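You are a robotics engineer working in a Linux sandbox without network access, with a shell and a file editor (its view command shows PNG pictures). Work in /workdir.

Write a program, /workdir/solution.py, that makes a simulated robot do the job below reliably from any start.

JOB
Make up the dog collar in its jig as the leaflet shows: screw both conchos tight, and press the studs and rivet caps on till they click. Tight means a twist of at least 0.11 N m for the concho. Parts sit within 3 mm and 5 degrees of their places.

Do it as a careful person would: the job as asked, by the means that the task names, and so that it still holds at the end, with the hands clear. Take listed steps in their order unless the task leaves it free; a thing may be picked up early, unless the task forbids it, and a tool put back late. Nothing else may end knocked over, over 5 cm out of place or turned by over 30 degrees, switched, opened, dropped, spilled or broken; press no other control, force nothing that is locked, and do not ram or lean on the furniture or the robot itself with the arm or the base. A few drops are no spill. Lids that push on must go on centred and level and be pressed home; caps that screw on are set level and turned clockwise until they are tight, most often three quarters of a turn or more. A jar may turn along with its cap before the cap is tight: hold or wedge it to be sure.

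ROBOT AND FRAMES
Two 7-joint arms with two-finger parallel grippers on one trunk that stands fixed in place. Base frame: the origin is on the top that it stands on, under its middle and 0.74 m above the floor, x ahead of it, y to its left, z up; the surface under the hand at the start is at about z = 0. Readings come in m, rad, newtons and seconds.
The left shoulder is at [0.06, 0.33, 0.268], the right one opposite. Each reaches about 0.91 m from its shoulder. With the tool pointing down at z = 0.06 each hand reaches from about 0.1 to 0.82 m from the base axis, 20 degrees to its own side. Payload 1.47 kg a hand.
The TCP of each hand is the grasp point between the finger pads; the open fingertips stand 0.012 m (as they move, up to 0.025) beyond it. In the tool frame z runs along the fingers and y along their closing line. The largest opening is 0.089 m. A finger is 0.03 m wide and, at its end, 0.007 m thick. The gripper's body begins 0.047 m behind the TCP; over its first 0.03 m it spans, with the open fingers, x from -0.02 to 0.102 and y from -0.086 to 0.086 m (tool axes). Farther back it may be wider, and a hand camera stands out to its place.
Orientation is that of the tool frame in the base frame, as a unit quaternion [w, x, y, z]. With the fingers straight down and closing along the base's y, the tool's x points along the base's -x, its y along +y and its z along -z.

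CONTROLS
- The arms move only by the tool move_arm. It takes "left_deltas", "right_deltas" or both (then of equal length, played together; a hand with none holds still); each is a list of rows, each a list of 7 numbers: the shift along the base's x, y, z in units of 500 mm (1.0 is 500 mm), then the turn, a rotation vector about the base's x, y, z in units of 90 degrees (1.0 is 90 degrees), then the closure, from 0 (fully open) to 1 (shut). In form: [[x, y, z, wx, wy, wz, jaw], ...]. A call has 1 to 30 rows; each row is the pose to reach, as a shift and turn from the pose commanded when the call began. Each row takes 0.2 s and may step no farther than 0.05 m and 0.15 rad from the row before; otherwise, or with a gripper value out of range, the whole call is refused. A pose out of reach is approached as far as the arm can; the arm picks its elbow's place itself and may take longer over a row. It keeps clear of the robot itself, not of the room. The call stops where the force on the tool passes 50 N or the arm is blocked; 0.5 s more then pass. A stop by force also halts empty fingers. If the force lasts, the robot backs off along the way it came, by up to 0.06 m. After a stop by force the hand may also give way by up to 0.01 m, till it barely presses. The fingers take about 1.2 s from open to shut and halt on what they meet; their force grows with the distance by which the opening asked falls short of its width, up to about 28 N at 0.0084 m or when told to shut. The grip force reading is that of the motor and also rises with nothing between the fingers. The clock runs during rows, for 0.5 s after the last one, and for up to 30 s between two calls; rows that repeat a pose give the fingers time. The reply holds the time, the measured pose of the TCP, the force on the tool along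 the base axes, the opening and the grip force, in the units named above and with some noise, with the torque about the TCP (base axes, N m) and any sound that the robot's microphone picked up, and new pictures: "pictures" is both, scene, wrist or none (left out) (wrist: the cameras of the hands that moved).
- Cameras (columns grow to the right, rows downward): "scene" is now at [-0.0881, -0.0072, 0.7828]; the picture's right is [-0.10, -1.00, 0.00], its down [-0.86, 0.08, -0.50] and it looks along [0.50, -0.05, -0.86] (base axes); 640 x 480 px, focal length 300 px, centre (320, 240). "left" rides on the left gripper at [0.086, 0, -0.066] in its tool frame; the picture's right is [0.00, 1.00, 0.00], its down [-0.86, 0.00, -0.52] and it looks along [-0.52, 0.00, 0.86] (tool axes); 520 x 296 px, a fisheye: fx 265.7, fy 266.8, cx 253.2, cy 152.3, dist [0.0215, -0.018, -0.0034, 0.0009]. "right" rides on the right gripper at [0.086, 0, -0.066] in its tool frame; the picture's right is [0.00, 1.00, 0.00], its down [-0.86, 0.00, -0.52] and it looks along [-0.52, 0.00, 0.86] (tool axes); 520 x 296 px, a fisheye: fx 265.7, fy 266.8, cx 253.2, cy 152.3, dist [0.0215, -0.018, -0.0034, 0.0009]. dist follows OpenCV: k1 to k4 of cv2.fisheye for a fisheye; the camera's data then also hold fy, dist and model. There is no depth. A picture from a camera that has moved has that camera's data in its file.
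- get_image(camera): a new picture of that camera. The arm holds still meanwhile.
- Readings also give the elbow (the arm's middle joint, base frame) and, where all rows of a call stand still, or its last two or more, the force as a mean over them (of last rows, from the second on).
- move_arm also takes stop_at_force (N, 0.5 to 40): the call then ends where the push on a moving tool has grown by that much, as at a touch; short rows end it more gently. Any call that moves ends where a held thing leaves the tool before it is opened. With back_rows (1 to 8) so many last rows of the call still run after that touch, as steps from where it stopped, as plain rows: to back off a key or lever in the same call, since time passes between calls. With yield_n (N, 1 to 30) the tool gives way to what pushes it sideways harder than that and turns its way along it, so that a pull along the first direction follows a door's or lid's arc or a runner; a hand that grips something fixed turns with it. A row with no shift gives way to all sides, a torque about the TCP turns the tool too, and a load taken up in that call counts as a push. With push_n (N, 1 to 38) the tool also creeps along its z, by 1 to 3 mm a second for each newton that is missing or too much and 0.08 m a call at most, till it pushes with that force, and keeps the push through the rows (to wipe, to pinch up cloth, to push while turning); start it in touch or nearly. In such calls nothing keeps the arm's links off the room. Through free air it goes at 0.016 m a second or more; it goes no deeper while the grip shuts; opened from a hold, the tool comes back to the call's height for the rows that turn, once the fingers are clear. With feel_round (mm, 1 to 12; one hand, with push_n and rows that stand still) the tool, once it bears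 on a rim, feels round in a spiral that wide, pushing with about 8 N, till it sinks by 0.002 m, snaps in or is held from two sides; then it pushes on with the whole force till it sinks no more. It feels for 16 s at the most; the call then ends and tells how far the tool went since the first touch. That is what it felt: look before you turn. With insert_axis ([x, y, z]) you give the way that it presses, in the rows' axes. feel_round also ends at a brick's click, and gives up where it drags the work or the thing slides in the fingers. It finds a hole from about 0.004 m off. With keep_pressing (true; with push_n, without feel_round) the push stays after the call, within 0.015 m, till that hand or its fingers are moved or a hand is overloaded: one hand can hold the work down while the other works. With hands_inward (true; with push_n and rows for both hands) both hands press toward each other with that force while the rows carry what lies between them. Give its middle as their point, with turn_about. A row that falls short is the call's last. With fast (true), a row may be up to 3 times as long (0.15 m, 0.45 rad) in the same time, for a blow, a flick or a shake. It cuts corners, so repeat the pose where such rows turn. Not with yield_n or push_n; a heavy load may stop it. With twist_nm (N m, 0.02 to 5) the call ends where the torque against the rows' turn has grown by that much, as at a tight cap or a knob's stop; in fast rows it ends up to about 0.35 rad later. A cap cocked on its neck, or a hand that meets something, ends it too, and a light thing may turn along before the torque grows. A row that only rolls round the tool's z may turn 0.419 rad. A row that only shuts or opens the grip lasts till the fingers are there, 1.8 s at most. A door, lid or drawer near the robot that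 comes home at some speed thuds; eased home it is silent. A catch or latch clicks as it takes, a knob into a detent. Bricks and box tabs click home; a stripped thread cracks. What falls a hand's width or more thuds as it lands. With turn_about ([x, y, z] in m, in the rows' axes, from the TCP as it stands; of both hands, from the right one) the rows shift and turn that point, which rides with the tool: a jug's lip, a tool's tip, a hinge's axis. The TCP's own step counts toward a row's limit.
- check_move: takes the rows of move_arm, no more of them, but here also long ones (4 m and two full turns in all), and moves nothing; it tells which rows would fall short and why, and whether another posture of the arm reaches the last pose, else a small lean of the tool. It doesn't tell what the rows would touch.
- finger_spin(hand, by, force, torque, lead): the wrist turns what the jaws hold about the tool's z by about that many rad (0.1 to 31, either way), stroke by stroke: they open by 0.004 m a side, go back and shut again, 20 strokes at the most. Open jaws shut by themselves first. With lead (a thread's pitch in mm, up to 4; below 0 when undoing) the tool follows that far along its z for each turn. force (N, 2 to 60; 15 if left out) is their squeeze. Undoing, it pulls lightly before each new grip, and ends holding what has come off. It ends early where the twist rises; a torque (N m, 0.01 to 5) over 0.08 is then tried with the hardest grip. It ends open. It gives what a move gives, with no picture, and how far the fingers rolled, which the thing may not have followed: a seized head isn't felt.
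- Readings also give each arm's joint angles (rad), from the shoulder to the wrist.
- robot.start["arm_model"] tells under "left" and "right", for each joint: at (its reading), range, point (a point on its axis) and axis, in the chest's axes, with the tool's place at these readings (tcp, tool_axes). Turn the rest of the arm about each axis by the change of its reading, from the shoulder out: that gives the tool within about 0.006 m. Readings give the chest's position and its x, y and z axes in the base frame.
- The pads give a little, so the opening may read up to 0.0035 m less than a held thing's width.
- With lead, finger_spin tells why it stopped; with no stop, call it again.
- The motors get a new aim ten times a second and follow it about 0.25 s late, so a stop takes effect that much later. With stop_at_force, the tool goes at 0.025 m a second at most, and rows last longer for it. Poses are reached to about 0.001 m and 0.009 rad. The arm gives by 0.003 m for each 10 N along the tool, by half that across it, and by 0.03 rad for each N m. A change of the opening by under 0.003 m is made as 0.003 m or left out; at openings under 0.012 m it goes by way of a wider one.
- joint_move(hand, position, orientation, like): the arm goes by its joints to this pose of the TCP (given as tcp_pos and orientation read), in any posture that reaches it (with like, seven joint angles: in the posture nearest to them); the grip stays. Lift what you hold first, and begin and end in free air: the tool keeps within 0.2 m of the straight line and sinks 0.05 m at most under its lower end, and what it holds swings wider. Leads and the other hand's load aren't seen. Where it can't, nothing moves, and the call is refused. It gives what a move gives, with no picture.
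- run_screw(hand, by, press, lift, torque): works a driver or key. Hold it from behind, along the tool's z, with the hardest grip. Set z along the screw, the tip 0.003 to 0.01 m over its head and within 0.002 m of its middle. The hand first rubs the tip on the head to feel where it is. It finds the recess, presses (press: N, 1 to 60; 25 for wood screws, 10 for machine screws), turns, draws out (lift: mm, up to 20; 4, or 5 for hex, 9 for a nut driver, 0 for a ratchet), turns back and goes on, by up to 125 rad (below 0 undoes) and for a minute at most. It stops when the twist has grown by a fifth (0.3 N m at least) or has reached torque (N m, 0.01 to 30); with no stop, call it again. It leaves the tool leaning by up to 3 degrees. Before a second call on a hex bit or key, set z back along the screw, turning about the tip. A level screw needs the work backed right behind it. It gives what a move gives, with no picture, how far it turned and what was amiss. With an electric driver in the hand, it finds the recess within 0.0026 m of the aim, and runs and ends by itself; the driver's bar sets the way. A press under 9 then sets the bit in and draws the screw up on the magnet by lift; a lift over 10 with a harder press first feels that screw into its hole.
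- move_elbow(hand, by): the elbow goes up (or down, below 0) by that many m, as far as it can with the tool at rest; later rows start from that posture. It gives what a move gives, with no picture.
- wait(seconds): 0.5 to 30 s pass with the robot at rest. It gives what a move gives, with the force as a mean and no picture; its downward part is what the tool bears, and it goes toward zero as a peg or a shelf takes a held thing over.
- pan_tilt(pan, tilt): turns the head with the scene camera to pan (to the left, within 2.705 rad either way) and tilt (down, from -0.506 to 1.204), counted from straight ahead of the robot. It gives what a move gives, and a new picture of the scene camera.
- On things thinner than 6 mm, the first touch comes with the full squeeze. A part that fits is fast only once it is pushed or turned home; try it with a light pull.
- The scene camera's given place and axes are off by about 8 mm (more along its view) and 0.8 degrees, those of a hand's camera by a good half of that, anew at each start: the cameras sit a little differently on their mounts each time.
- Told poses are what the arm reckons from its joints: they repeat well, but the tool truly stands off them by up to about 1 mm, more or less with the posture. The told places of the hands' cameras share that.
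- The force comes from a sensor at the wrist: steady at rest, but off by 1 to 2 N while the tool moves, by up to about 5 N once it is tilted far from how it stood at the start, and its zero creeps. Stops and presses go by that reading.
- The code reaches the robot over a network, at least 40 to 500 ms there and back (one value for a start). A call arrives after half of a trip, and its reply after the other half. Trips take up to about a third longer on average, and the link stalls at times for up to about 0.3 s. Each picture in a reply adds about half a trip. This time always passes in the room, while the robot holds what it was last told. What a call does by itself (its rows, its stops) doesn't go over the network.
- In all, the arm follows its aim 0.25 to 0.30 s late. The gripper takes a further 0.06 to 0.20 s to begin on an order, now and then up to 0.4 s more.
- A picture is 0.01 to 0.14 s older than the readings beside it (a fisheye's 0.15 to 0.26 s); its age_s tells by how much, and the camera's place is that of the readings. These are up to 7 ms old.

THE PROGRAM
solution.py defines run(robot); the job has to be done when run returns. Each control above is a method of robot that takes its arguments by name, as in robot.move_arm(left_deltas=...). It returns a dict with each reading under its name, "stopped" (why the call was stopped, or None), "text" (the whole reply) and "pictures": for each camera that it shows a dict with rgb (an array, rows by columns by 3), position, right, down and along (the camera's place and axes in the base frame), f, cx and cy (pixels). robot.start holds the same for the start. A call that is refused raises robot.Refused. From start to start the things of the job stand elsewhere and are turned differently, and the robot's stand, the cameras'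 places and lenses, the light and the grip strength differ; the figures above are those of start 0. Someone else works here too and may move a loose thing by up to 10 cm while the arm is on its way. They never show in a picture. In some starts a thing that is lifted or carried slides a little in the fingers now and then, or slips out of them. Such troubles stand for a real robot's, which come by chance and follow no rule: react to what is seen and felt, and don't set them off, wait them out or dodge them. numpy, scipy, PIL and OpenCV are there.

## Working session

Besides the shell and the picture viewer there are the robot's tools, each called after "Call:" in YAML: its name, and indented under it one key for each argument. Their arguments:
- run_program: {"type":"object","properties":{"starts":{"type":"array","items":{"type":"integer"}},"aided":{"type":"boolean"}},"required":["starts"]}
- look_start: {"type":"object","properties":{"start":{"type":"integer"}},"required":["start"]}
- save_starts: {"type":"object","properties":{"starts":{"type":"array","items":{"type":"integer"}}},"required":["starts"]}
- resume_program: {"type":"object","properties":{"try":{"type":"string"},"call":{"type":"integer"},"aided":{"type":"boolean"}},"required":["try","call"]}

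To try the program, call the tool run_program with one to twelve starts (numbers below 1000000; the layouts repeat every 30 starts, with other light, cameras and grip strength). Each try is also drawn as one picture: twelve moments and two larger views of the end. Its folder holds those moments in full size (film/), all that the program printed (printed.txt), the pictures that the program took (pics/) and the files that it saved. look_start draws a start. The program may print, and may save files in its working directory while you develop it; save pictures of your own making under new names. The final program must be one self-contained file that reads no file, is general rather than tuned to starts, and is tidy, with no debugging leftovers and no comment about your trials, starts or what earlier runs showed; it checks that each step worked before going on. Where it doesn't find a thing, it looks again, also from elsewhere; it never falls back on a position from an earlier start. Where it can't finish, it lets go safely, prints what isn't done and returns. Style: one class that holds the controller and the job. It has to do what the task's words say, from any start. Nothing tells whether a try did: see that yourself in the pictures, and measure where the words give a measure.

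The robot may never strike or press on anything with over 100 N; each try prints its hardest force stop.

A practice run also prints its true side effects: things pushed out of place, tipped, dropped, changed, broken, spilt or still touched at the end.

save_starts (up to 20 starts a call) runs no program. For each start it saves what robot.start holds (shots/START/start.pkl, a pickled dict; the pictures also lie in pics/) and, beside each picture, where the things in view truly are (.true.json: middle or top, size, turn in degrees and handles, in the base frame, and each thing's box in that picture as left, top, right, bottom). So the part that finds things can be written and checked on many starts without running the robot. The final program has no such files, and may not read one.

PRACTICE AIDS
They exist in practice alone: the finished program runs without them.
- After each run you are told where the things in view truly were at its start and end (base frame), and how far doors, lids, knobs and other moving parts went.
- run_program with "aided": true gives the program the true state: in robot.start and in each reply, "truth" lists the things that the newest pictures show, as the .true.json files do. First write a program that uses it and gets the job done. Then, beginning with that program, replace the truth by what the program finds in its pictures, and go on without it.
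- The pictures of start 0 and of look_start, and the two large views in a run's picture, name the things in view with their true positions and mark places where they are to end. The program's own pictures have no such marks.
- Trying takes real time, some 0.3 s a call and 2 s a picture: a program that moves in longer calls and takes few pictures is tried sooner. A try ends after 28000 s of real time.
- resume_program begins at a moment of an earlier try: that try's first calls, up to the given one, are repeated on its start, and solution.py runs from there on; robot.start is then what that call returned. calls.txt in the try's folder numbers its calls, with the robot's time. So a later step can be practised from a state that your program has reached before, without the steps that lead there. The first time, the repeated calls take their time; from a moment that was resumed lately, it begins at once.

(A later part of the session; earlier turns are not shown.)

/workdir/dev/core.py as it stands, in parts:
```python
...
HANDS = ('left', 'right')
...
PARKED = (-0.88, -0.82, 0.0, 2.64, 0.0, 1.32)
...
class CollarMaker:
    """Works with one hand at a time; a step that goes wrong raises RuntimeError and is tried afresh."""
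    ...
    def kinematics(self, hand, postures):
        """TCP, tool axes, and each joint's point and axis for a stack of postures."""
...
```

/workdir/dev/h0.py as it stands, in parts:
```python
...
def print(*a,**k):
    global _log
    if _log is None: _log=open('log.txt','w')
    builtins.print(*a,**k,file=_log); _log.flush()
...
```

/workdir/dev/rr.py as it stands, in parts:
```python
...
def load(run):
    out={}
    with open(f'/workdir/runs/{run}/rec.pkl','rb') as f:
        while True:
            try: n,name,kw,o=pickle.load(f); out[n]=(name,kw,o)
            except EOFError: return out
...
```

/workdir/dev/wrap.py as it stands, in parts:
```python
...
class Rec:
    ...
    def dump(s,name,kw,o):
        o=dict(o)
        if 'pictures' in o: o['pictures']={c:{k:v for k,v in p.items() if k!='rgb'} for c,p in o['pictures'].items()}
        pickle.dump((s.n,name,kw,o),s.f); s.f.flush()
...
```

View /workdir/runs/016_start72/film.png

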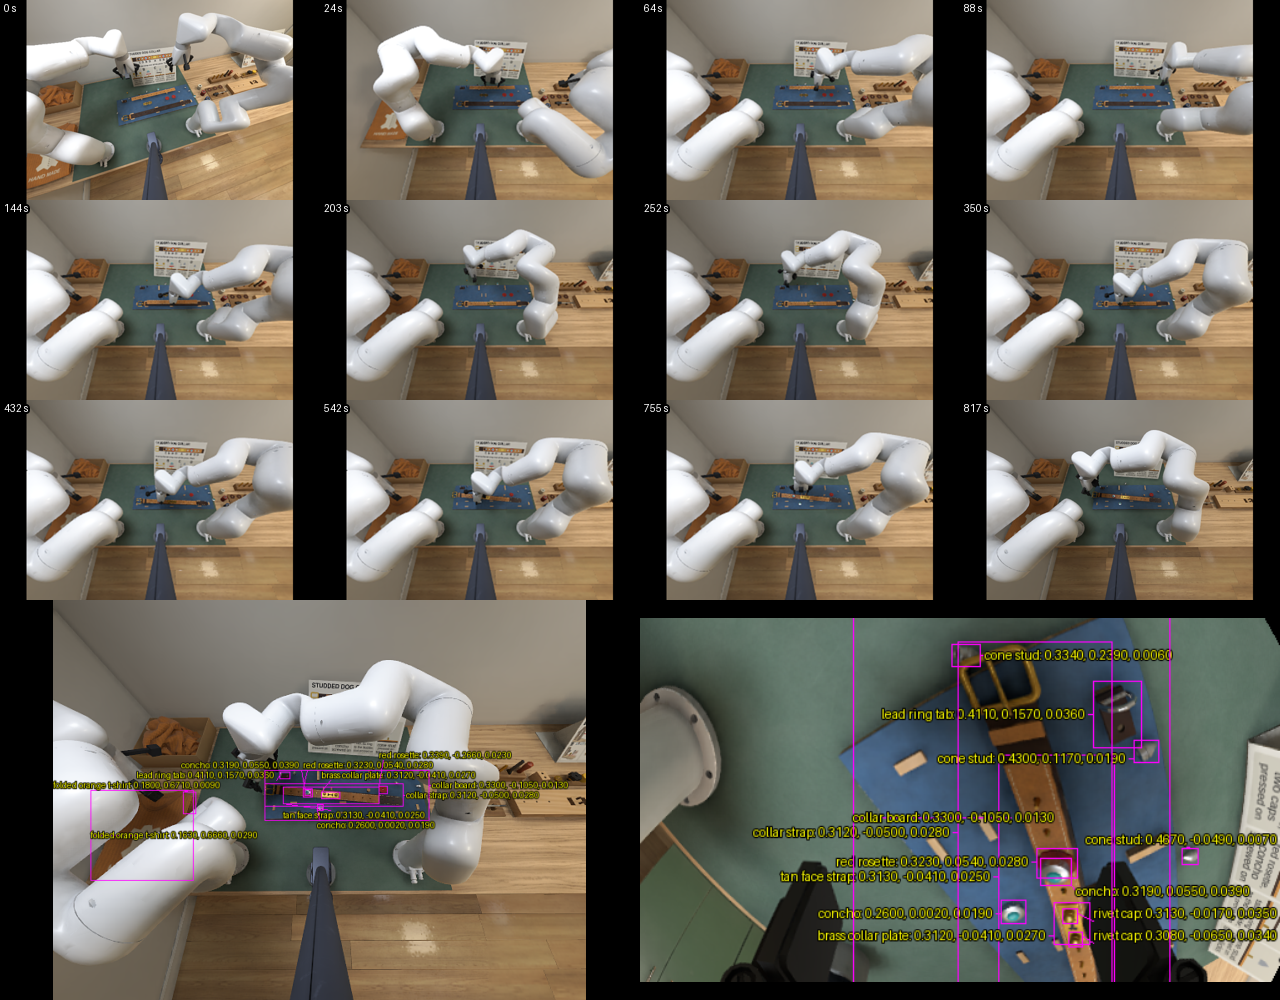

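```bash
cd /workdir; dev/lg 016_start72 67 99; dev/py rr.py 016_start72 184-220 | cut -c1-170
```

```text
== 157 t=333 cpu=59 lay rosette
 closed 163 right aim [338.2 -205.2 43.1] at [338.6 -205.1 43.5] x [0.0, 1.0, 0.0] width 36.0 for 35.5
 felt 170 True calls 2 aim [259.2 2.1 46. ] at [259.2 2.4 46. ] entered<47.5 grip [0.4 0. 19.5]
 let go 171 at [259.2 2.4 46. ] lean -0 rosette F [-0.1, 0.1, -0.2]
 found 176 rosette [259.3 2.2 22.3] [0.2 0. -2.6] TRUE [259. 3. 21.] tilt 0 yaw -90.0 err [0.3 -0.8 1.3] seat [259.3 2.5 23. ]
== 176 t=367 cpu=61 fasten concho on post 3
 examined 182 <concho [467. -159.1 7.3] tilt 1 az -43 q 0.84 d 0.28> TRUE concho [467. -159. 7.] tilt 0 yaw 118.0 err [0. -0.1 0.3]
 closed 188 right aim [475.7 -160.9 26.5] at [475.5 -161.2 26.6] x [-0.97, 0.23, 0.0] width 24.8 for 25.0
 holds [8.8 0. 19.3] [0.0, 0.0, -1.0] direct True margin 9.0
!! SETBACK 213 fasten put_on feel_onto feel_onto something is in the way over the post
 let go 218 at [319.4 43.2 56.9] lean 1 <concho [319.6 53.8 20. ] tilt 2 az -118 q 0.84 d 0.28> F [0.1, 0.3, 0.7]
== 220 t=441 cpu=65 fasten concho on post 3
!! SETBACK 232 fasten examine examine the concho is not where it was expected
== 232 t=469 cpu=75 fasten concho on post 3
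!! SETBACK 244 fasten examine examine the concho is not where it was expected
== 244 t=504 cpu=86 fasten concho on post 3
 examined 250 <concho [299.2 -450.8 7.1] tilt 1 az -105 q 0.81 d 0.41> TRUE concho [299. -451. 7.] tilt 0 yaw -112.0 err [0.2 0.2 0.1]
 closed 256 right aim [299. -459.9 26.4] at [299.2 -459.9 26.3] x [-0.01, -1.0, 0.0] width 24.8 for 25.0
 holds [-9. 0. 19.2] [0.0, 0.0, -1.0] direct True margin 9.0
 felt 261 True calls 2 aim [262.8 10.9 49.7] at [262.9 10.9 50.1] entered<52.5 grip [-8.9 0. 19.2]
 let go 262 at [262.9 10.9 50.1] lean -0 <concho [260.5 2.3 24.5] tilt 0 az 37 q 0.81 d 0.41> F [-0.1, 0.2, 0.3]
!! SETBACK 273 fasten the concho on post 3 is not fast
184 386.7 r move_ 2r[0. 0. 0.] {'pictures': 'wrist'} p[475.5 -160.6  71.6] F[0.  0. -0.2] w88.7 g0.1 
185 389.0 r move_ 6r[-0.1  0.2 -10. ] p[475.6 -161.  61.6] F[0.1 0. -0.1] w34.0 g0.1 
186 390.4 r move_ 3r[0.  0. -22.] p[475.7 -161.1  39.6] F[-0.2 0.1 -0.1] w34.0 g0.0 
187 392.4 r move_ 6r[0.  0.1 -13. ] {'stop_at_force': 7} p[475.6 -161.2  26.5] F[-0.1 -0.1 0. ] w34.0 g0.0 
188 394.0 r move_ 1r[0. 0. 0.] p[475.5 -161.2  26.6] F[-0.2 0.  0.1] w24.8 g27.7 
189 395.4 r move_ 3r[-0. -0.1 40. ] p[475.3 -160.5  66. ] F[-0.2 -0.1 -0.4] w24.8 g0.4 
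190 398.8 r joint  p[259.8 -6.  76.4] F[0.  0.1 -0.6] w24.8 g27.8 
191 400.0 r move_ 2r[0. 0. 0.] {'pictures': 'wrist'} p[259.8 -6.  76.3] F[-0.1 0.1 -0.6] w24.8 g27.7 
192 402.2 r move_ 5r[0.3 -1.7 -20. ] {'stop_at_force': 6} p[260.4 -8.2 56.6] F[-0.3 0.1 -0.2] w24.8 g28.1 
193 404.4 r move_ 7r[-0.2 0.3 -6.5] {'stop_at_force': 4.5} p[260.2 -7.1 53.5] F[-0.4 0.8 0.3] w24.8 g27.6 stopped in row 7 (right hand): the force on the tool changed by 
194 405.4 r move_ 1r[0. 0. 2.9] p[260.  -7.2 55.8] F[0.1 2.8 -1.9] w24.8 g28.6 
195 406.4 r move_ 1r[0.1 0.7 0. ] {'stop_at_force': 6} p[260.  -7.1 56. ] F[0.3 1.2 -2.1] w24.8 g28.0 
196 408.6 r move_ 7r[0.1 0.4 -6.5] {'stop_at_force': 4.5} p[260.  -6.9 53.5] F[-0.4 0.1 0.1] w24.8 g27.9 stopped in row 7 (right hand): the force on the tool changed by a
197 409.6 r move_ 1r[0. 0. 2.8] p[260.1 -7.1 55.7] F[0.5 0.3 -2.2] w24.8 g28.2 
198 410.6 r move_ 1r[-0. -1.8 0. ] {'stop_at_force': 6} p[259.8 -7.3 56.6] F[-0.3 3.7 -2.1] w24.8 g28.3 
199 412.9 r move_ 7r[0.2 -0.8 -6.5] {'stop_at_force': 4.5} p[260.4 -7.1 53.4] F[-0.6 2.6 -1.4] w24.8 g27.9 stopped in row 7 (right hand): the force on the tool changed by
200 414.0 r move_ 1r[0. 0. 2.7] p[260.7 -7.4 56.6] F[0.1 4.2 -1.8] w24.8 g27.9 
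201 415.0 r move_ 1r[0.7 0.7 0. ] {'stop_at_force': 6} p[260.8 -7.4 56.4] F[-0.2 2.9 -1.4] w24.8 g27.7 
202 416.3 r move_ 7r[0.4 0. -6.5] {'stop_at_force': 4.5} p[260.8 -7.3 56.4] F[-0.8 0.4 0.5] w24.8 g27.9 stopped in row 3 (right hand): the force on the tool changed by as
203 417.4 r move_ 1r[0.  0. -0.1] p[260.8 -7.3 56.4] F[-0.4 2.6 -0.9] w24.8 g28.3 
204 418.4 r move_ 1r[-1.8 -0.  0. ] {'stop_at_force': 6} p[259.8 -7.4 56.2] F[0.2 3.2 -1.7] w24.8 g28.2 
205 420.8 r move_ 7r[-0.6 0. -6.5] {'stop_at_force': 4.5} p[259.5 -7.2 53.4] F[0.1 0.8 0.2] w24.8 g27.8 stopped in row 7 (right hand): the force on the tool changed by as
206 421.8 r move_ 1r[0. 0. 2.9] p[259.5 -7.3 55.7] F[2.7 2.9 -2.9] w24.8 g27.8 
207 422.8 r move_ 1r[0.8 2.2 0. ] {'stop_at_force': 6} p[259.5 -6.8 55.7] F[0.4 -0.5 -2.2] w24.8 g28.1 
208 424.3 r move_ 7r[0.6 1. -6.5] {'stop_at_force': 4.5} p[259.7 -5.3 56.4] F[-0.3 -0.7 0. ] w24.8 g28.3 stopped in row 3 (right hand): the force on the tool changed by a
209 425.3 r move_ 1r[0. 0. 0.1] p[259.7 -5.3 56.4] F[-0.3 -0.2 0.1] w24.8 g27.7 
210 426.3 r move_ 1r[0.4 -4.4 0. ] {'stop_at_force': 6} p[260.5 -7.6 56.7] F[-0.4 5. -1.7] w24.8 g27.9 
211 428.1 r move_ 7r[-0.3 0. -6.5] {'stop_at_force': 4.5} p[260.5 -7.6 56.4] F[-0.1 2.6 -0.6] w24.8 g27.9 stopped in row 5 (right hand): the force on the tool changed by 
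212 429.1 r move_ 1r[0.  0. -0.1] p[260.7 -7.7 57. ] F[0.  5.9 -1.7] w24.8 g27.9 
213 430.3 r move_ 1r[0.8 3.4 0. ] {'stop_at_force': 6} p[260.8 -7.4 56.6] F[-0.3 0.3 0.3] w24.8 g27.5 stopped in row 1 (right hand): the force on the tool changed by as m
214 431.5 r move_ 2r[0.  0. 33.7] p[261.1 -7.5 89.6] F[0. -0.1 -2.2] w24.8 g28.1 
215 433.8 r joint  p[317.5 36.3 72.9] F[0.1 0.1 -1.9] w24.8 g28.6 
216 435.2 r move_ 3r[0.  0. -28.] p[319.1 43.3 57.6] F[-2.4 2.7 17.7] w24.8 g27.4 
217 436.9 r move_ 6r[-1. -1. -8.] {'stop_at_force': 8} p[319.4 43.2 56.9] F[0. -0.4 0.8] w24.8 g27.3 stopped in row 5 (right hand): the force on the tool changed by as mu
218 439.0 r move_ 4r[0. 0. 0.] p[319.1 43.2 56.9] F[0.1 0.3 0.7] w36.7 g0.3 
219 440.2 r move_ 2r[-1.5 -1.5 25.7] p[317.7 41.5 81.6] F[0.  0. -0.2] w36.7 g0.0 
220 441.2 r move_ 1r[0. 0. 1.7] p[317.5 41.6 83.7] F[-0.1 -0.1 -0.1] w36.7 g0.1 
```

```bash
cd /workdir; for r in 014_start9 014_start18 016_start83 016_start89 016_start77; do echo $r; awk '/^==/{c=($0~/concho/)} c' runs/$r/log.txt | grep "felt\|finger_spin\|SETBACK" | sed -E "s/(left|right) joints allow a turn about the tool's z of: \[[^]]*\] \| //; s/ +/ /g" | cut -c1-230; done
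```

```text
014_start9
 felt 186 True calls 2 aim [209.4 103.5 50.6] at [209.1 103.2 51.8] entered<53.4 grip [-0.1 0. 19.6]
 . 190 finger_spin [209.1 102.6 50.9] [0.3, 0.0, -0.2] fingers rolled: 15.882 | strokes: 6
 . 192 finger_spin [209.2 103.2 51.9] [0.4, 0.0, -0.4] fingers rolled: 8.57 | strokes: 5 | stopped: the twist at the wrist rose to the torque asked for
 felt 247 True calls 2 aim [209.7 -89.3 51.1] at [210. -89. 52.1] entered<53.9 grip [-0.3 0. 20.1]
 . 251 finger_spin [209.6 -88.9 50.5] [0.2, -0.2, -0.3] fingers rolled: 19.722 | strokes: 7
 . 253 finger_spin [209.8 -89. 52.3] [0.2, -0.1, -0.4] fingers rolled: 5.428 | strokes: 4 | stopped: the twist at the wrist rose to the torque asked for
014_start18
 felt 203 True calls 2 aim [210. 48.8 49.6] at [209.9 48.8 51.1] entered<52.4 grip [ 3.6 0. 18.9]
 . 207 finger_spin [210.5 52. 50.8] [-0.2, 0.3, -0.5] fingers rolled: 18.85 | strokes: 7
 . 209 finger_spin [209.9 52.8 51.6] [-0.3, 0.4, 0.0] fingers rolled: 6.161 | strokes: 5 | stopped: the twist at the wrist rose to the torque asked for
 felt 289 True calls 2 aim [ 209.9 -137.9 50.4] at [ 210.2 -137.8 51.7] entered<53.2 grip [-0.9 0. 19.7]
 . 293 finger_spin [ 209.2 -138.2 51.2] [0.0, -0.4, -0.5] fingers rolled: 21.118 | strokes: 7
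 . 295 finger_spin [ 209.4 -138.3 52.7] [-0.2, -0.4, -0.5] fingers rolled: 4.119 | strokes: 4 | stopped: the twist at the wrist rose to the torque asked for
016_start83
 felt 179 True calls 2 aim [210.9 51.9 49.9] at [210.6 51.8 51.9] entered<52.7 grip [ 0.4 0. 19.4]
 . 184 finger_spin [210.9 51.8 50.2] [-0.3, 0.3, 0.0] fingers rolled: 18.85 | strokes: 7
 . 186 finger_spin [210.6 52. 52.3] [-0.3, 0.1, -0.1] fingers rolled: 6.144 | strokes: 5 | stopped: the twist at the wrist rose to the torque asked for
 felt 225 True calls 2 aim [ 210.3 -147.7 49.9] at [ 209.8 -147.9 51.6] entered<52.7 grip [-9.4 0. 19.4]
 . 230 finger_spin [ 210.2 -138. 50.8] [0.2, -0.4, 0.0] fingers rolled: 18.85 | strokes: 7
 . 232 finger_spin [ 209.7 -138.1 51.6] [0.1, -0.1, -0.4] fingers rolled: 5.376 | strokes: 4 | stopped: the twist at the wrist rose to the torque asked for
016_start89
 felt 194 True calls 2 aim [259. 102.5 50. ] at [259.3 103.2 52. ] entered<52.8 grip [-0.3 0. 19.5]
 . 199 finger_spin [260.2 102.3 50.5] [-0.3, -0.6, -0.2] fingers rolled: 19.548 | strokes: 7
 . 201 finger_spin [259.9 101.9 51.9] [-0.2, -0.6, 0.0] fingers rolled: 5.411 | strokes: 4 | stopped: the twist at the wrist rose to the torque asked for
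 felt 281 True calls 2 aim [258.8 -88.2 49.9] at [259.2 -88.2 51.8] entered<52.7 grip [-0.8 0. 19.4]
 . 286 finger_spin [259.1 -89.8 49.6] [-0.7, -1.0, 0.4] fingers rolled: 19.199 | strokes: 7
 . 288 finger_spin [260. -89.9 52.5] [-0.8, -1.2, 0.3] fingers rolled: 5.672 | strokes: 4 | stopped: the twist at the wrist rose to the torque asked for
016_start77
 felt 173 True calls 2 aim [260.6 101.4 49.9] at [260.9 102.1 51.7] entered<52.7 grip [ 0.1 0. 19.4]
 . 178 finger_spin [261.5 101.9 53.5] [0.0, 0.0, -0.6] fingers rolled: 19.548 | strokes: 7
 . 180 finger_spin [260.8 100.5 59.9] [0.1, 0.3, 0.0] fingers rolled: 5.428 | strokes: 3 | stopped: the grip shut on nothing
 . 182 finger_spin [260.9 102.6 59.9] [-0.2, 0.1, -0.3] fingers rolled: 0.0 | strokes: 0 | stopped: the jaws are shut, and hold nothing
 . 184 finger_spin [260.9 102.6 59.9] [-0.2, 0.1, -0.4] fingers rolled: 0.0 | strokes: 0 | stopped: the jaws are shut, and hold nothing
!! SETBACK 187 fasten the concho on post 3 is not fast
 . 197 finger_spin [260.6 102.6 52.9] [-0.2, 0.0, -0.3] fingers rolled: 0.035 | strokes: 2 | stopped: the twist at the wrist rose to the torque asked for
 felt 253 True calls 2 aim [261. -88.9 50.5] at [260.6 -89.4 52.3] entered<53.3 grip [-0.3 0. 20. ]
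 . 258 finger_spin [261.1 -89.3 51.2] [0.0, 0.2, -0.5] fingers rolled: 19.199 | strokes: 7
 . 260 finger_spin [260.8 -89.4 52. ] [0.1, -0.1, -0.3] fingers rolled: 5.672 | strokes: 4 | stopped: the twist at the wrist rose to the torque asked for
```

```bash
cd /workdir; n=$(grep -n SETBACK runs/016_start83/log.txt | head -1 | cut -d: -f1); dev/lg 016_start83 $((n-3)) '' 190 | grep -v "^ closed\|^ felt\|^ holds"; grep -h pressed runs/016_*/log.txt | awk '{printf "%s:%s:%d ", $2,$3,gsub(/\]/,"")}'
```

```text
 pressed 355 True covered True 
== 355 t=832 cpu=90 fasten stud on post 4
 examined 363 <stud [268.9 280.5 6.5] tilt 101 az -34 q 0.43 d 0.26> TRUE stud [268. 281. 7.] tilt 101 yaw 38.0 err [0.9 -0.5 -0.5]
!! SETBACK 363 fasten take_part take_part plan_part choose no hand can get there
== 364 t=852 cpu=93 fasten stud on post 4
 examined 370 <stud [268.9 280.7 6.5] tilt 101 az -33 q 0.50 d 0.58> TRUE stud [268. 281. 7.] tilt 101 yaw 38.0 err [0.9 -0.3 -0.5]
!! SETBACK 370 fasten take_part take_part plan_part choose no hand can get there
== 371 t=865 cpu=96 fasten stud on post 4
 examined 381 <stud [268.8 280.5 6.5] tilt 100 az -33 q 0.38 d 0.27> TRUE stud [268. 281. 7.] tilt 101 yaw 38.0 err [0.8 -0.5 -0.5]
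!! SETBACK 381 fasten take_part take_part plan_part choose no hand can get there
== 382 t=892 cpu=105 fasten stud on post 4
 examined 388 <stud [269.2 280. 6.6] tilt 97 az -32 q 0.44 d 0.39> TRUE stud [268. 281. 7.] tilt 101 yaw 38.0 err [1.2 -1. -0.4]
!! SETBACK 388 fasten take_part take_part plan_part choose no hand can get there
== 389 t=904 cpu=107 fasten stud on post 4
 examined 395 <stud [392.5 -350.9 19.5] tilt 85 az -127 q 0.41 d 0.28> TRUE stud [393. -350. 19.] tilt 90 yaw -133.0 err [-0.5 -0.9 0.5]
 let go 406 at [331.8 -18. 38.5] lean 60 <stud [339.8 -31.5 20. ] tilt 25 az -60 q 0.41 d 0.28> F [0.4, -0.7, -0.5]
== 407 t=939 cpu=113 fasten stud on post 4
 examined 414 <stud [336.2 -27.3 21.2] tilt 2 az 25 q 0.35 d 0.36> TRUE stud [337. -26. 21.] tilt 0 yaw 109.0 err [-0.8 -1.3 0.2]
 let go 426 at [211.1 14.8 50. ] lean -0 <stud [211.1 14.7 33.3] tilt 0 az 45 q 0.35 d 0.36> F [-0.3, -0.6, -0.2]
 pressed 437 True covered True [-0.6 -0.7 9.4] [-0.1 -1. 13.3] [-0.7 -0.1 16.6] [-0.2 -0.1 22. ] [0.9 0.1 22.2] [-2.4 -0.9 3.2]
== 437 t=988 cpu=116 fasten stud on post 7
 examined 447 <stud [306. -393.2 5.6] tilt 119 az -5 q 0.31 d 0.18> TRUE stud [307. -392. 6.] tilt 119 yaw -72.0 err [-1. -1.2 -0.4]
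 let go 458 at [300.8 -91.6 39.3] lean -0 <stud [304.1 -79.5 20. ] tilt 115 az 1 q 0.31 d 0.18> F [-0.4, -0.3, -0.1]
== 459 t=1045 cpu=131 fasten stud on post 7
 examined 465 <stud [306. -78.3 17.7] tilt 115 az -10 q 0.53 d 0.40> TRUE stud [306. -78. 18.] tilt 119 yaw -86.0 err [0. -0.3 -0.3]
 let go 476 at [370.9 3.8 36.1] lean 68 <stud [376.3 -16.2 20. ] tilt 37 az -75 q 0.53 d 0.40> F [-1.1, -1.2, 3.5]
== 477 t=1079 cpu=136 fasten stud on post 7
 examined 484 <stud [373.1 -9.4 21.2] tilt 2 az 103 q 0.34 d 0.22> TRUE stud [373. -8. 21.] tilt 0 yaw 168.0 err [0.1 -1.4 0.2]
 let go 496 at [211. -102.1 47.8] lean -0 <stud [211. -102.1 33.3] tilt 0 az 135 q 0.34 d 0.22> F [-0.4, -0.2, -0.1]
 pressed 505 True covered True [-0.2 -0.8 4.1] [-0.8 0.1 7.9] [-0.7 -1.2 12.8] [0.1 0.7 14.1] [-0.9 -1.8 3.3]
== 505 t=1127 cpu=139 fasten stud on post 9
!! SETBACK 517 fasten examine examine the stud is not where it was expected
== 517 t=1150 cpu=146 fasten stud on post 9
 examined 523 <stud [384.9 -385.6 18.8] tilt 90 az -128 q 0.36 d 0.46> TRUE stud [386. -385. 19.] tilt 90 yaw -132.0 err [-1.1 -0.6 -0.2]
 let go 534 at [359.4 0.6 37.7] lean 68 <stud [363.8 -15.9 20. ] tilt 22 az -75 q 0.36 d 0.46> F [0.4, -0.4, -0.3]
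== 535 t=1188 cpu=152 fasten stud on post 9
 examined 542 <stud [361.6 -12.4 21.1] tilt 1 az 44 q 0.38 d 0.27> TRUE stud [362. -11. 21.] tilt 0 yaw 105.0 err [-0.4 -1.4 0.1]
 . 550 move_arm [362. -11. 78.3] [0.2, -0.1, -0.3] stopped in row 3 (left hand): the held thing left the tool; the commanded pose is now the measured one
 let go 551 at [362. -11. 78.3] lean -0 <stud [362. -11. 20.] tilt 0 az 14 q 0.38 d 0.27> F [0.2, -0.2, 0.0]
!! SETBACK 551 fasten take_part take_part move command the part slipped out of the fingers
== 552 t=1218 cpu=154 fasten stud on post 9
 examined 560 <stud [361.5 -11.5 21.1] tilt 0 az 56 q 0.30 d 0.24> TRUE stud [362. -11. 21.] tilt 0 yaw 107.0 err [-0.5 -0.5 0.1]
 let go 572 at [210.6 -177.7 47.2] lean -0 <stud [210.6 -177.1 33.3] tilt 0 az -71 q 0.30 d 0.24> F [0.6, -0.4, -0.1]
 pressed 581 True covered True [1. -0.4 4.6] [0.6 -0.6 9. ] [0.7 -0.3 11.7] [0.2 0.1 16.3]
== 581 t=1267 cpu=157 fasten stud on post 10
 examined 587 <stud [267.7 281.6 6.8] tilt 90 az -26 q 0.39 d 0.42> TRUE stud [268. 282. 7.] tilt 101 yaw 38.0 err [-0.3 -0.4 -0.2]
!! SETBACK 587 fasten take_part take_part plan_part choose no hand can get there
== 588 t=1287 cpu=160 fasten stud on post 10
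 examined 594 <stud [268.2 281.4 6.5] tilt 102 az -33 q 0.51 d 0.54> TRUE stud [268. 282. 7.] tilt 101 yaw 38.0 err [0.2 -0.6 -0.5]
!! SETBACK 599 fasten take_part take_part close_on close_on the fingers met something on their way down
== 600 t=1312 cpu=162 fasten stud on post 10
 examined 606 <stud [268.1 281.3 7.3] tilt 87 az -21 q 0.49 d 0.44> TRUE stud [268. 282. 7.] tilt 101 yaw 38.0 err [0.1 -0.7 0.3]
!! SETBACK 606 fasten take_part take_part plan_part choose no hand can get there
== 607 t=1325 cpu=165 fasten stud on post 10
 examined 614 <stud [268.4 281. 6.6] tilt 97 az -32 q 0.42 d 0.42> TRUE stud [268. 282. 7.] tilt 101 yaw 38.0 err [0.4 -1. -0.4]
!! SETBACK 614 fasten take_part take_part plan_part choose no hand can get there
== 615 t=1344 cpu=168 fasten stud on post 10
 examined 621 <stud [264.8 280.9 11.1] tilt 27 az -133 q 0.32 d 0.84> TRUE stud [268. 282. 7.] tilt 101 yaw 38.0 err [-3.2 -1.1 4.1]
 . 628 move_arm [267.7 287.6 61.9] [-0.5, -0.3, -0.6] stopped in row 3 (right hand): the held thing left the tool; the commanded pose is now the measured one
 let go 629 at [267.7 287.6 61.9] lean -20 <stud [265.5 277.7 20. ] tilt 23 az -103 q 0.32 d 0.84> F [-0.2, -0.3, -0.5]
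!! SETBACK 629 fasten take_part take_part move command the part slipped out of the fingers
== 630 t=1370 cpu=171 fasten stud on post 10
!! DEV ABORT
END 630 1369.7 170.574192133
109:True:5 157:True:6 107:True:4 137:True:7 329:True:1 403:True:6 480:True:0 514:True:8 569:True:7 110:True:7 140:True:7 311:True:6 355:True:0 437:True:6 505:True:5 581:True:4 109:True:6 137:True:5 358:True:6 427:True:6 523:True:5 569:True:4 653:True:5 728:True:7 
```

```bash
cd /workdir; n=$(grep -n "no clear route" runs/016_start77/log.txt | head -1 | cut -d: -f1); dev/lg 016_start77 $((n-8)) '' 190; grep -B4 -A8 SETBACK runs/016_start89/log.txt | cut -c1-180
```

```text
 let go 323 at [261. 173.1 51.5] lean 0 <stud [261. 172.1 24.5] tilt 0 az 0 q 0.30 d 0.10> F [0.1, -0.1, -0.4]
 pressed 329 True covered True [-0.1 -0.3 3.6]
== 329 t=813 cpu=94 fasten stud on post 2
 examined 335 <stud [251.1 345.5 5.6] tilt 119 az -152 q 0.38 d 0.63> TRUE stud [251. 346. 6.] tilt 118 yaw 96.0 err [0.1 -0.5 -0.4]
 REFUSED 336 joint_move it found no way there; nothing moved
 REFUSED 338 joint_move it found no way there; nothing moved
 REFUSED 340 joint_move it found no way there; nothing moved
 REFUSED 341 joint_move it found no way there; nothing moved
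!! SETBACK 341 fasten take_part take_part travel no clear route for the right arm
== 341 t=830 cpu=97 fasten stud on post 2
 examined 347 <stud [251.3 346. 5.6] tilt 119 az -153 q 0.40 d 0.29> TRUE stud [251. 346. 6.] tilt 118 yaw 96.0 err [0.3 -0. -0.4]
 REFUSED 348 joint_move it found no way there; nothing moved
 REFUSED 350 joint_move it found no way there; nothing moved
 REFUSED 352 joint_move it found no way there; nothing moved
 REFUSED 353 joint_move it found no way there; nothing moved
!! SETBACK 353 fasten take_part take_part travel no clear route for the right arm
== 353 t=849 cpu=101 fasten stud on post 2
 examined 359 <stud [503.6 228.8 6.9] tilt 89 az 71 q 0.58 d 0.33> TRUE stud [503. 229. 7.] tilt 90 yaw 72.0 err [0.6 -0.2 -0.1]
 closed 366 right aim [504.6 232.3 28.7] at [504.5 232.3 28.7] x [0.32, 0.94, 0.09] width 14.1 for 13.6
 holds [-6.2 0. 21.3] [1.0, 0.0, 0.07] direct False margin 9.0
 let go 372 at [393.7 34.2 36.4] lean 68 <stud [402.4 19.2 20. ] tilt 26 az -60 q 0.58 d 0.33> F [-0.4, 0.0, 0.2]
== 373 t=889 cpu=105 fasten stud on post 2
 examined 380 <stud [400.8 22.5 21. ] tilt 0 az -68 q 0.41 d 0.14> TRUE stud [400. 23. 21.] tilt 0 yaw 120.0 err [0.8 -0.5 0. ]
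 closed 386 right aim [400.9 22.7 38.4] at [400.9 23. 38.7] x [-0.38, 0.93, 0.0] width 14.1 for 13.6
 holds [-0.3 0. 17.7] [0.0, 0.0, -1.0] direct True margin 9.0
 felt 391 True calls 2 aim [261.1 140.5 47.2] at [260.7 140.6 47.6] entered<50.3 grip [-0.3 0. 17.7]
 let go 392 at [260.7 140.6 47.6] lean 0 <stud [260.7 140.8 33.3] tilt 0 az 90 q 0.41 d 0.14> F [-0.2, 0.3, -0.2]
 pressed 403 True covered True [0.1 0.6 3.7] [-0.4 0.1 8.4] [-0.7 -0.3 13. ] [0.4 0.7 16.8] [0.8 -0.1 18.9] [-0.1 0.3 24.3]
== 403 t=942 cpu=107 fasten stud on post 4
 examined 409 <stud [367.5 -237.2 18.8] tilt 90 az 73 q 0.53 d 0.29> TRUE stud [367. -237. 19.] tilt 90 yaw 162.0 err [0.5 -0.2 -0.2]
 closed 415 right aim [369.5 -231.4 39.7] at [369.4 -231.3 40.3] x [0.29, 0.96, 0.0] width 14.1 for 13.6
 . 416 move_arm [369.2 -231.3 80.3] [-0.1, 0.3, 0.0] stopped in row 3 (right hand): the held thing left the tool; the commanded pose is now the measured one
 let go 417 at [369.2 -231.3 80.3] lean 0 <stud [367.3 -237.2 20. ] tilt 90 az 73 q 0.53 d 0.29> F [-0.1, 0.2, 0.0]
!! SETBACK 417 fasten take_part take_part move command the part slipped out of the fingers
== 418 t=969 cpu=110 fasten stud on post 4
 examined 424 <stud [462.1 -280.8 6.8] tilt 90 az 114 q 0.49 d 0.13> TRUE stud [462. -281. 7.] tilt 90 yaw 115.0 err [0.1 0.2 -0.2]
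 closed 430 right aim [462. -281.1 30.5] at [462.5 -280.9 31.1] x [0.79, 0.35, 0.5] width 18.0 for 18.0
 holds [-12.8 0. 20.7] [-0.0, -1.0, 0.0] direct False margin 5.0
 let go 435 at [434. -49.4 39.7] lean 0 <stud [427.7 -60.5 20. ] tilt 90 az 150 q 0.49 d 0.13> F [0.0, 0.2, -0.1]
== 436 t=1007 cpu=114 fasten stud on post 4
 examined 442 <stud [426.7 -61.4 18.8] tilt 90 az 152 q 0.53 d 0.37> TRUE stud [427. -61. 19.] tilt 90 yaw 61.0 err [-0.3 -0.4 -0.2]
 closed 448 right aim [421.3 -58.5 39.7] at [421.4 -58.3 39.6] x [-0.88, 0.48, 0.0] width 14.1 for 13.6
 holds [-6.3 -0. 20.8] [1.0, -0.0, -0.0] direct False margin 9.0
 let go 454 at [342.1 -8.8 37.1] lean 68 <stud [330.1 3.1 20. ] tilt 22 az 135 q 0.53 d 0.37> F [0.2, 0.9, -0.3]
== 455 t=1045 cpu=119 fasten stud on post 4
 examined 462 <stud [333.3 0.6 21. ] tilt 0 az 72 q 0.31 d 0.16> TRUE stud [333. 1. 21.] tilt 0 yaw -28.0 err [0.3 -0.4 0. ]
 closed 468 right aim [332.9 0.3 38.4] at [333.2 0. 38.4] x [-0.2, 0.98, 0.0] width 14.1 for 13.6
 holds [0.4 0. 17.4] [0.0, 0.0, -1.0] direct True margin 9.0
 felt 473 True calls 2 aim [261.3 63.6 46.9] at [261.2 63.7 47.4] entered<50.0 grip [0.6 0. 17.4]
 let go 474 at [261.2 63.7 47.4] lean 0 <stud [261.1 64.3 33.3] tilt 0 az 0 q 0.31 d 0.16> F [-0.2, 0.2, 0.0]
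 pressed 480 True covered True 
== 480 t=1089 cpu=121 fasten stud on post 7
 examined 490 <stud [364.4 -249.4 21.1] tilt 1 az -127 q 0.29 d 0.04> TRUE stud [364. -249. 21.] tilt 0 yaw -150.0 err [0.4 -0.4 0.1]
 closed 496 right aim [364. -249.3 38.5] at [364.2 -249.1 38.6] x [-0.37, -0.93, 0.0] width 14.1 for 13.6
 holds [0.2 0. 17.5] [0.0, 0.0, -1.0] direct True margin 9.0
 felt 501 True calls 2 aim [260.8 -51.7 47. ] at [260.4 -51.3 47.6] entered<50.1 grip [-0.2 0. 17.5]
 let go 502 at [260.4 -51.3 47.6] lean 0 <stud [260.4 -51.1 33.3] tilt 0 az 45 q 0.29 d 0.04> F [-0.2, 0.4, 0.2]
 pressed 514 True covered True [0.1 0.4 3.6] [-0.1 0. 9.3] [-0.9 1.4 12.8] [0.7 -0.6 17.1] [0.2 0.1 20.7] [0.3 0.6 23.8] [0.5 0.8 26.5] [1.9 0.3 3.4]
== 514 t=1150 cpu=126 fasten stud on post 9
 examined 520 <stud [399.8 -345.5 7. ] tilt 89 az -90 q 0.43 d 0.19> TRUE stud [400. -345. 7.] tilt 90 yaw -91.0 err [-0.2 -0.5 -0. ]
 closed 526 right aim [399.8 -349.4 27.6] at [400. -349.3 27.4] x [-0.0, -1.0, 0.09] width 14.1 for 13.6
 holds [-6.2 0. 20. ] [1.0, 0.0, 0.07] direct False margin 9.0
 let go 531 at [409.6 -29.1 36.2] lean 68 <stud [413.8 -44.7 20. ] tilt 26 az -75 q 0.43 d 0.19> F [-0.8, 0.4, 0.6]
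== 532 t=1186 cpu=130 fasten stud on post 9
 examined 543 <stud [412.6 -40.4 21.2] tilt 2 az -162 q 0.26 d 0.17> TRUE stud [412. -40. 21.] tilt 0 yaw 106.0 err [0.6 -0.4 0.2]
 closed 549 right aim [411.8 -40. 38.6] at [411.6 -40.1 38.5] x [-1.0, -0.06, 0.0] width 13.6 for 13.6
 holds [-0.2 0. 17.3] [0.0, 0.0, -1.0] direct True margin 9.0
 felt 557 True calls 5 aim [261.5 -127.2 46.8] at [261. -126.6 47.9] entered<49.9 grip [-0.8 0. 17.3]
 let go 558 at [261. -126.6 47.9] lean 0 <stud [261. -127.4 33.3] tilt 0 az 0 q 0.26 d 0.17> F [-0.5, 0.5, -0.2]
 pressed 569 True covered True [-0.4 0.6 3.9] [-0.2 0.5 7.7] [-0.4 0.5 11.8] [-0.2 0.6 15.7] [-0.5 0.2 19.8] [-1.7 2.2 24.1] [-1.3 -0.7 3.3]
== 569 t=1249 cpu=135 fasten stud on post 10
 examined 575 <stud [251.4 345.4 5.6] tilt 119 az -149 q 0.38 d 0.42> TRUE stud [251. 346. 6.] tilt 118 yaw 96.0 err [0.4 -0.6 -0.4]
 REFUSED 576 joint_move it found no way there; nothing moved
 REFUSED 578 joint_move it found no way there; nothing moved
 REFUSED 580 joint_move it found no way there; nothing moved
 REFUSED 581 joint_move it found no way there; nothing moved
!! SETBACK 581 fasten take_part take_part travel no clear route for the right arm
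== 581 t=1267 cpu=137 fasten stud on post 10
 examined 587 <stud [251.1 345.8 5.6] tilt 119 az -153 q 0.39 d 0.28> TRUE stud [251. 346. 6.] tilt 118 yaw 96.0 err [0.1 -0.2 -0.4]
 REFUSED 588 joint_move it found no way there; nothing moved
 REFUSED 590 joint_move it found no way there; nothing moved
 REFUSED 592 joint_move it found no way there; nothing moved
 REFUSED 593 joint_move it found no way there; nothing moved
!! SETBACK 593 fasten take_part take_part travel no clear route for the right arm
== 593 t=1286 cpu=141 fasten stud on post 10
 examined 599 <stud [251.2 345.7 5.6] tilt 119 az -152 q 0.41 d 0.26> TRUE stud [251. 346. 6.] tilt 118 yaw 96.0 err [0.2 -0.3 -0.4]
 REFUSED 600 joint_move it found no way there; nothing moved
 REFUSED 602 joint_move it found no way there; nothing moved
 REFUSED 604 joint_move it found no way there; nothing moved
 REFUSED 605 joint_move it found no way there; nothing moved
!! SETBACK 605 fasten take_part take_part travel no clear route for the right arm
== 605 t=1307 cpu=144 fasten stud on post 10
 examined 611 <stud [251. 345.9 5.6] tilt 119 az -154 q 0.42 d 0.50> TRUE stud [251. 346. 6.] tilt 118 yaw 96.0 err [0. -0.1 -0.4]
 REFUSED 612 joint_move it found no way there; nothing moved
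 REFUSED 614 joint_move it found no way there; nothing moved
 REFUSED 616 joint_move it found no way there; nothing moved
 REFUSED 617 joint_move it found no way there; nothing moved
!! SETBACK 617 fasten take_part take_part travel no clear route for the right arm
== 617 t=1326 cpu=147 fasten stud on post 10
 examined 624 <stud [251.2 345.8 5.6] tilt 119 az -145 q 0.48 d 0.36> TRUE stud [251. 346. 6.] tilt 118 yaw 96.0 err [0.2 -0.2 -0.4]
 REFUSED 626 joint_move it found no way there; nothing moved
 REFUSED 628 joint_move it found no way there; nothing moved
 REFUSED 629 joint_move it found no way there; nothing moved
 REFUSED 631 joint_move it found no way there; nothing moved
!! SETBACK 631 fasten take_part take_part travel no clear route for the right arm
== 631 t=1356 cpu=151 fasten stud on post 10
 examined 637 <stud [250.9 345.9 5.6] tilt 119 az -153 q 0.51 d 0.34> TRUE stud [251. 346. 6.] tilt 118 yaw 96.0 err [-0.1 -0.1 -0.4]
 REFUSED 638 joint_move it found no way there; nothing moved
 REFUSED 640 joint_move it found no way there; nothing moved
 REFUSED 642 joint_move it found no way there; nothing moved
 REFUSED 643 joint_move it found no way there; nothing moved
!! SETBACK 643 fasten take_part take_part travel no clear route for the right arm
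== 643 t=1375 cpu=154 fasten stud on post 10
 examined 649 <stud [251.3 346.1 5.6] tilt 119 az -152 q 0.32 d 0.20> TRUE stud [251. 346. 6.] tilt 118 yaw 96.0 err [0.3 0.1 -0.4]
 REFUSED 650 joint_move it found no way there; nothing moved
 REFUSED 652 joint_move it found no way there; nothing moved
 REFUSED 654 joint_move it found no way there; nothing moved
 REFUSED 655 joint_move it found no way there; nothing moved
!! SETBACK 655 fasten take_part take_part travel no clear route for the right arm
== 655 t=1393 cpu=156 fasten stud on post 10
!! DEV ABORT
END 655 1393.2 156.280127732
 let go 416 at [259.3 140.4  47.7] lean -0 <stud [259.3 140.3  33.3] tilt 0 az -180 q 0.31 d 0.10> F [-0.7, -0.7, 0.4]
 pressed 427 True covered True  [-0.9 -0.4  4.8] [-0.3 -1.6  9.8] [-1.1  0.2 11.5] [-0.3 -1.3 17.8] [-0.8 -0.8 22.1] [-0.8  0.3 23.2]
== 427 t=979 cpu=114 fasten stud on post 4
 examined 433 <stud [ 390.1 -346.1    7.1] tilt 88 az -76 q 0.44 d 0.23> TRUE stud [ 391. -346.    7.] tilt 90 yaw -164.0 err [-0.9 -0.1  0.1]
!! SETBACK 433 fasten take_part take_part plan_part choose no hand can get there
== 434 t=997 cpu=118 fasten stud on post 4
 examined 442 <stud [ 423.1 -348.     5.5] tilt 118 az 1 q 0.44 d 0.26> TRUE stud [ 423. -348.    6.] tilt 119 yaw 108.0 err [ 0.1  0.  -0.5]
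 closed 448 right aim [ 421.9 -359.3   26.4] at [ 422.1 -359.3   26.6] x [0.02, -1.0, 0.0] width 19.5 for 19.7
 holds [-12.    0.   21.1] [0.0, -0.88, 0.47] direct False margin 5.0
 let go 454 at [399.7 -30.2  37.8] lean 68 <stud [399.7 -45.3  20. ] tilt 100 az -27 q 0.44 d 0.26> F [0.4, -0.3, 3.1]
== 455 t=1042 cpu=127 fasten stud on post 4
 examined 461 <stud [402.8 -46.4  17.6] tilt 119 az -27 q 0.60 d 0.23> TRUE stud [403. -46.  18.] tilt 119 yaw 172.0 err [-0.2 -0.4 -0.4]
 closed 467 right aim [401.2 -45.6  43. ] at [401.2 -45.7  42.8] x [-0.77, 0.39, 0.5] width 13.6 for 13.6
```

```bash
cd /workdir; cat > dev/refs.py <<'E'
from rr import *
import core,glob,os
from core import *
np.set_printoptions(precision=2,suppress=True,linewidth=200)
seen=set(); acc=[]; ref=[]
for d in sorted(glob.glob('/workdir/runs/01[4-9]_*')+glob.glob('/workdir/runs/02*')):
    run=os.path.basename(d)
    if not os.path.exists(d+'/rec.pkl'): continue
    R=load(run); n0=min(R); m=core.CollarMaker.__new__(core.CollarMaker)
    if 'arm_model' not in R[n0][2]: continue
    m.arms=R[n0][2]['arm_model']; m.chest=np.array(R[n0][2]['chest position'])*1000; last=R[n0][2]
    for n in sorted(R):
        name,kw,o=R[n]
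        if name=='joint_move':
            h=kw['hand']; q0=np.array(last[h+'_joint angles']); q=np.array(kw['like']); oth=np.array(last[HANDS[h=='left']+'_joint angles'])
            if 'refused' in o:
                ref.append((run,n,h,q0,q,oth))
                key=(run,tuple(q.round(1)))
                if key not in seen and len(sys.argv)>1:
                    seen.add(key); tcp,T,pts,_=m.kinematics(h,q[None]); print(run,n,h,'from',q0,'to',q,'tcp',tcp[0].round(),'z',T[0,:,2],'x',T[0,:,0],'wrist',pts[0,5].round(),'elbow',pts[0,3].round())
            else: acc.append((run,n,h,q0,np.array(o[h+'_joint angles']),oth))
        if 'refused' not in o: last=o
print(len(acc),len(ref)); pickle.dump((acc,ref,m.arms,m.chest),open('refs.pkl','wb'))
print(m.arms['left']['range'])
for h in HANDS:
    q=np.r_[PARKED,0]; tcp,T,pts,_=m.kinematics(h,q[None]); print(h,tcp,pts[0].round().tolist())
E
dev/py refs.py 1 | cut -c1-250
```

```text
014_start18 365 right from [ 1.28  0.7  -0.01  1.38 -0.42  1.49  1.89] to [ 1.4   0.96  0.    1.35 -0.87  1.71  2.48] tcp [339. 124.  71.] z [ 0.66 -0.66 -0.37] x [ 0.26 -0.26  0.93] wrist [160. 237. 220.] elbow [107. -64. 393.]
014_start18 979 left from [ 0.87  0.33  0.07  2.04 -0.12  1.03 -0.25] to [ 1.17  0.91  0.    1.42 -0.64  1.85  2.66] tcp [370.  -3.  72.] z [ 0.24  0.9  -0.37] x [0.1  0.36 0.93] wrist [ 283. -190.  226.] elbow [164.  88. 406.]
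014_start18 981 left from [ 0.87  0.31  0.07  2.03 -0.12  1.05 -0.26] to [ 1.21  0.93 -0.    1.37 -0.6   1.88  2.67] tcp [346. -19.  72.] z [ 0.24  0.9  -0.37] x [0.1  0.36 0.93] wrist [ 260. -206.  227.] elbow [153.  80. 400.]
014_start18 983 left from [ 0.87  0.31  0.07  2.03 -0.12  1.05 -0.26] to [ 1.27  0.8  -0.    1.63 -0.76  1.7   2.64] tcp [352. -16.  72.] z [ 0.46  0.8  -0.37] x [0.19 0.32 0.93] wrist [ 218. -174.  226.] elbow [134.  95. 435.]
014_start18 988 left from [ 0.87  0.31  0.07  2.03 -0.12  1.05 -0.26] to [ 1.33  0.7   0.    1.82 -0.92  1.55  2.62] tcp [348. -29.  72.] z [ 0.66  0.66 -0.37] x [0.26 0.26 0.93] wrist [ 177. -146.  225.] elbow [114. 108. 459.]
014_start18 991 left from [ 0.87  0.31  0.07  2.03 -0.12  1.05 -0.26] to [ 1.26  0.85 -0.    1.53 -0.77  1.72  2.6 ] tcp [364. -32.  72.] z [ 0.46  0.8  -0.37] x [0.19 0.32 0.93] wrist [ 228. -190.  225.] elbow [139.  87. 421.]
014_start18 992 left from [ 0.87  0.31  0.07  2.03 -0.12  1.05 -0.26] to [ 1.2   0.95 -0.    1.35 -0.62  1.88  2.66] tcp [358. -19.  72.] z [ 0.24  0.9  -0.37] x [0.1  0.36 0.93] wrist [ 271. -206.  226.] elbow [158.  80. 396.]
014_start18 997 left from [ 0.87  0.31  0.07  2.03 -0.12  1.05 -0.26] to [ 1.2   0.88  0.    1.47 -0.6   1.84  2.69] tcp [346.  -3.  72.] z [ 0.24  0.9  -0.37] x [0.1  0.36 0.93] wrist [ 261. -190.  228.] elbow [154.  88. 413.]
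014_start18 1004 left from [ 0.87  0.31  0.07  2.03 -0.12  1.05 -0.26] to [ 1.29  0.79 -0.    1.65 -0.74  1.7   2.65] tcp [340. -16.  72.] z [ 0.46  0.8  -0.37] x [0.19 0.32 0.93] wrist [ 207. -175.  226.] elbow [129.  95. 437.]
014_start18 1006 left from [ 0.87  0.31  0.07  2.03 -0.12  1.05 -0.26] to [ 1.19  1.02  0.    1.22 -0.63  1.93  2.62] tcp [370. -35.  72.] z [ 0.24  0.9  -0.37] x [0.1  0.36 0.93] wrist [ 280. -222.  225.] elbow [163.  73. 376.]
014_start18 1008 left from [ 0.87  0.31  0.07  2.03 -0.12  1.05 -0.26] to [ 1.3   0.67 -0.    1.88 -0.94  1.51  2.63] tcp [360. -13.  72.] z [ 0.66  0.66 -0.37] x [0.26 0.26 0.93] wrist [ 189. -131.  226.] elbow [120. 116. 466.]
014_start18 1795 left from [ 1.1   0.53 -0.02  1.64 -0.28  1.48  1.76] to [ 1.37  1.01 -0.    1.24 -0.7   1.88  2.57] tcp [319. -91.  73.] z [ 0.46  0.8  -0.37] x [0.19 0.32 0.93] wrist [ 180. -248.  224.] elbow [116.  60. 380.]
014_start9 426 right from [ 1.28  0.17 -0.02  2.23  0.01  0.75  0.73] to [ 1.39  0.28 -0.    2.07  0.    0.79  0.35] tcp [149. 167. 102.] z [ 0.  0. -1.] x [ 0.5   0.87 -0.  ] wrist [135.  93. 349.] elbow [  83. -200.  535.]
014_start9 776 left from [ 1.27  0.73  0.02  1.41 -0.02  1.01  0.24] to [1.33 0.72 0.   1.42 0.   1.   2.37] tcp [ 215. -289.   88.] z [ 0.  0. -1.] x [ 0.5   0.87 -0.  ] wrist [ 196. -216.  335.] elbow [116. 105. 454.]
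014_start9 790 left from [ 1.26  0.9   0.02  1.13 -0.02  1.11 -0.18] to [ 1.34  0.7   0.    1.39 -0.42  1.51  1.15] tcp [ 281. -169.  120.] z [ 0.31  0.48 -0.82] x [ 0.93 -0.35  0.14] wrist [ 191. -220.  357.] elbow [113. 107. 458.]
014_start9 993 left from [ 1.    0.19  0.06  2.26 -0.08  0.77 -0.49] to [ 1.28  0.98 -0.    1.25 -0.53  1.92  2.68] tcp [311. -60.  73.] z [ 0.23  0.87 -0.44] x [0.11 0.42 0.9 ] wrist [ 229. -237.  243.] elbow [138.  69. 389.]
016_start77 336 right from [ 1.27  0.76 -0.01  1.38  0.    1.    1.78] to [ 1.33  0.73 -0.    1.59 -0.67  0.45  1.12] tcp [254. 346.  75.] z [ 0.36  0.34 -0.87] x [0.63 0.59 0.5 ] wrist [190. 192. 273.] elbow [ 117. -102.  451.]
016_start77 348 right from [ 1.24  0.89  0.03  1.15 -0.02  1.1  -0.83] to [ 1.31  0.76 -0.    1.52 -0.21  0.55 -2.66] tcp [254. 345.  75.] z [ 0.19  0.29 -0.94] x [-0.52 -0.78 -0.34] wrist [202. 203. 284.] elbow [122. -99. 445.]
016_start77 576 right from [ 1.26  0.76 -0.    1.38  0.    1.    1.78] to [ 1.32  0.73 -0.    1.61 -0.65  0.42  1.06] tcp [254. 346.  75.] z [ 0.35  0.36 -0.87] x [0.6  0.62 0.5 ] wrist [194. 188. 271.] elbow [ 119. -103.  452.]
016_start77 612 right from [ 1.19  0.93  0.03  1.08 -0.02  1.14 -0.35] to [ 1.31  0.76  0.    1.52 -0.21  0.55 -2.65] tcp [254. 345.  75.] z [ 0.19  0.28 -0.94] x [-0.52 -0.78 -0.34] wrist [202. 203. 284.] elbow [121. -99. 445.]
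016_start77 626 right from [-0.86 -0.82 -0.01  2.64 -0.01  1.32 -1.87] to [ 1.31  0.72  0.    1.62 -0.62  0.38  0.97] tcp [254. 347.  75.] z [ 0.32  0.38 -0.87] x [0.56 0.66 0.5 ] wrist [198. 184. 268.] elbow [ 121. -104.  453.]
1522 76
[[-3.05433, 3.05433], [-2.02458, 2.05949], [-3.05433, 3.05433], [-0.05236, 3.15905], [-3.05433, 3.05433], [-1.65806, 3.10669], [-3.05433, 3.05433]]
left [[218.79 521.87 250.57]] [[60.0, 330.0, 268.0], [60.0, 330.0, 268.0], [-76.0, 165.0, 468.0], [-53.0, 192.0, 507.0], [170.0, 463.0, 497.0], [170.0, 463.0, 497.0], [219.0, 522.0, 400.0]]
right [[ 218.89 -521.86  250.61]] [[60.0, -330.0, 268.0], [60.0, -330.0, 268.0], [-76.0, -165.0, 468.0], [-53.0, -193.0, 507.0], [170.0, -463.0, 497.0], [170.0, -463.0, 497.0], [219.0, -522.0, 400.0]]
```

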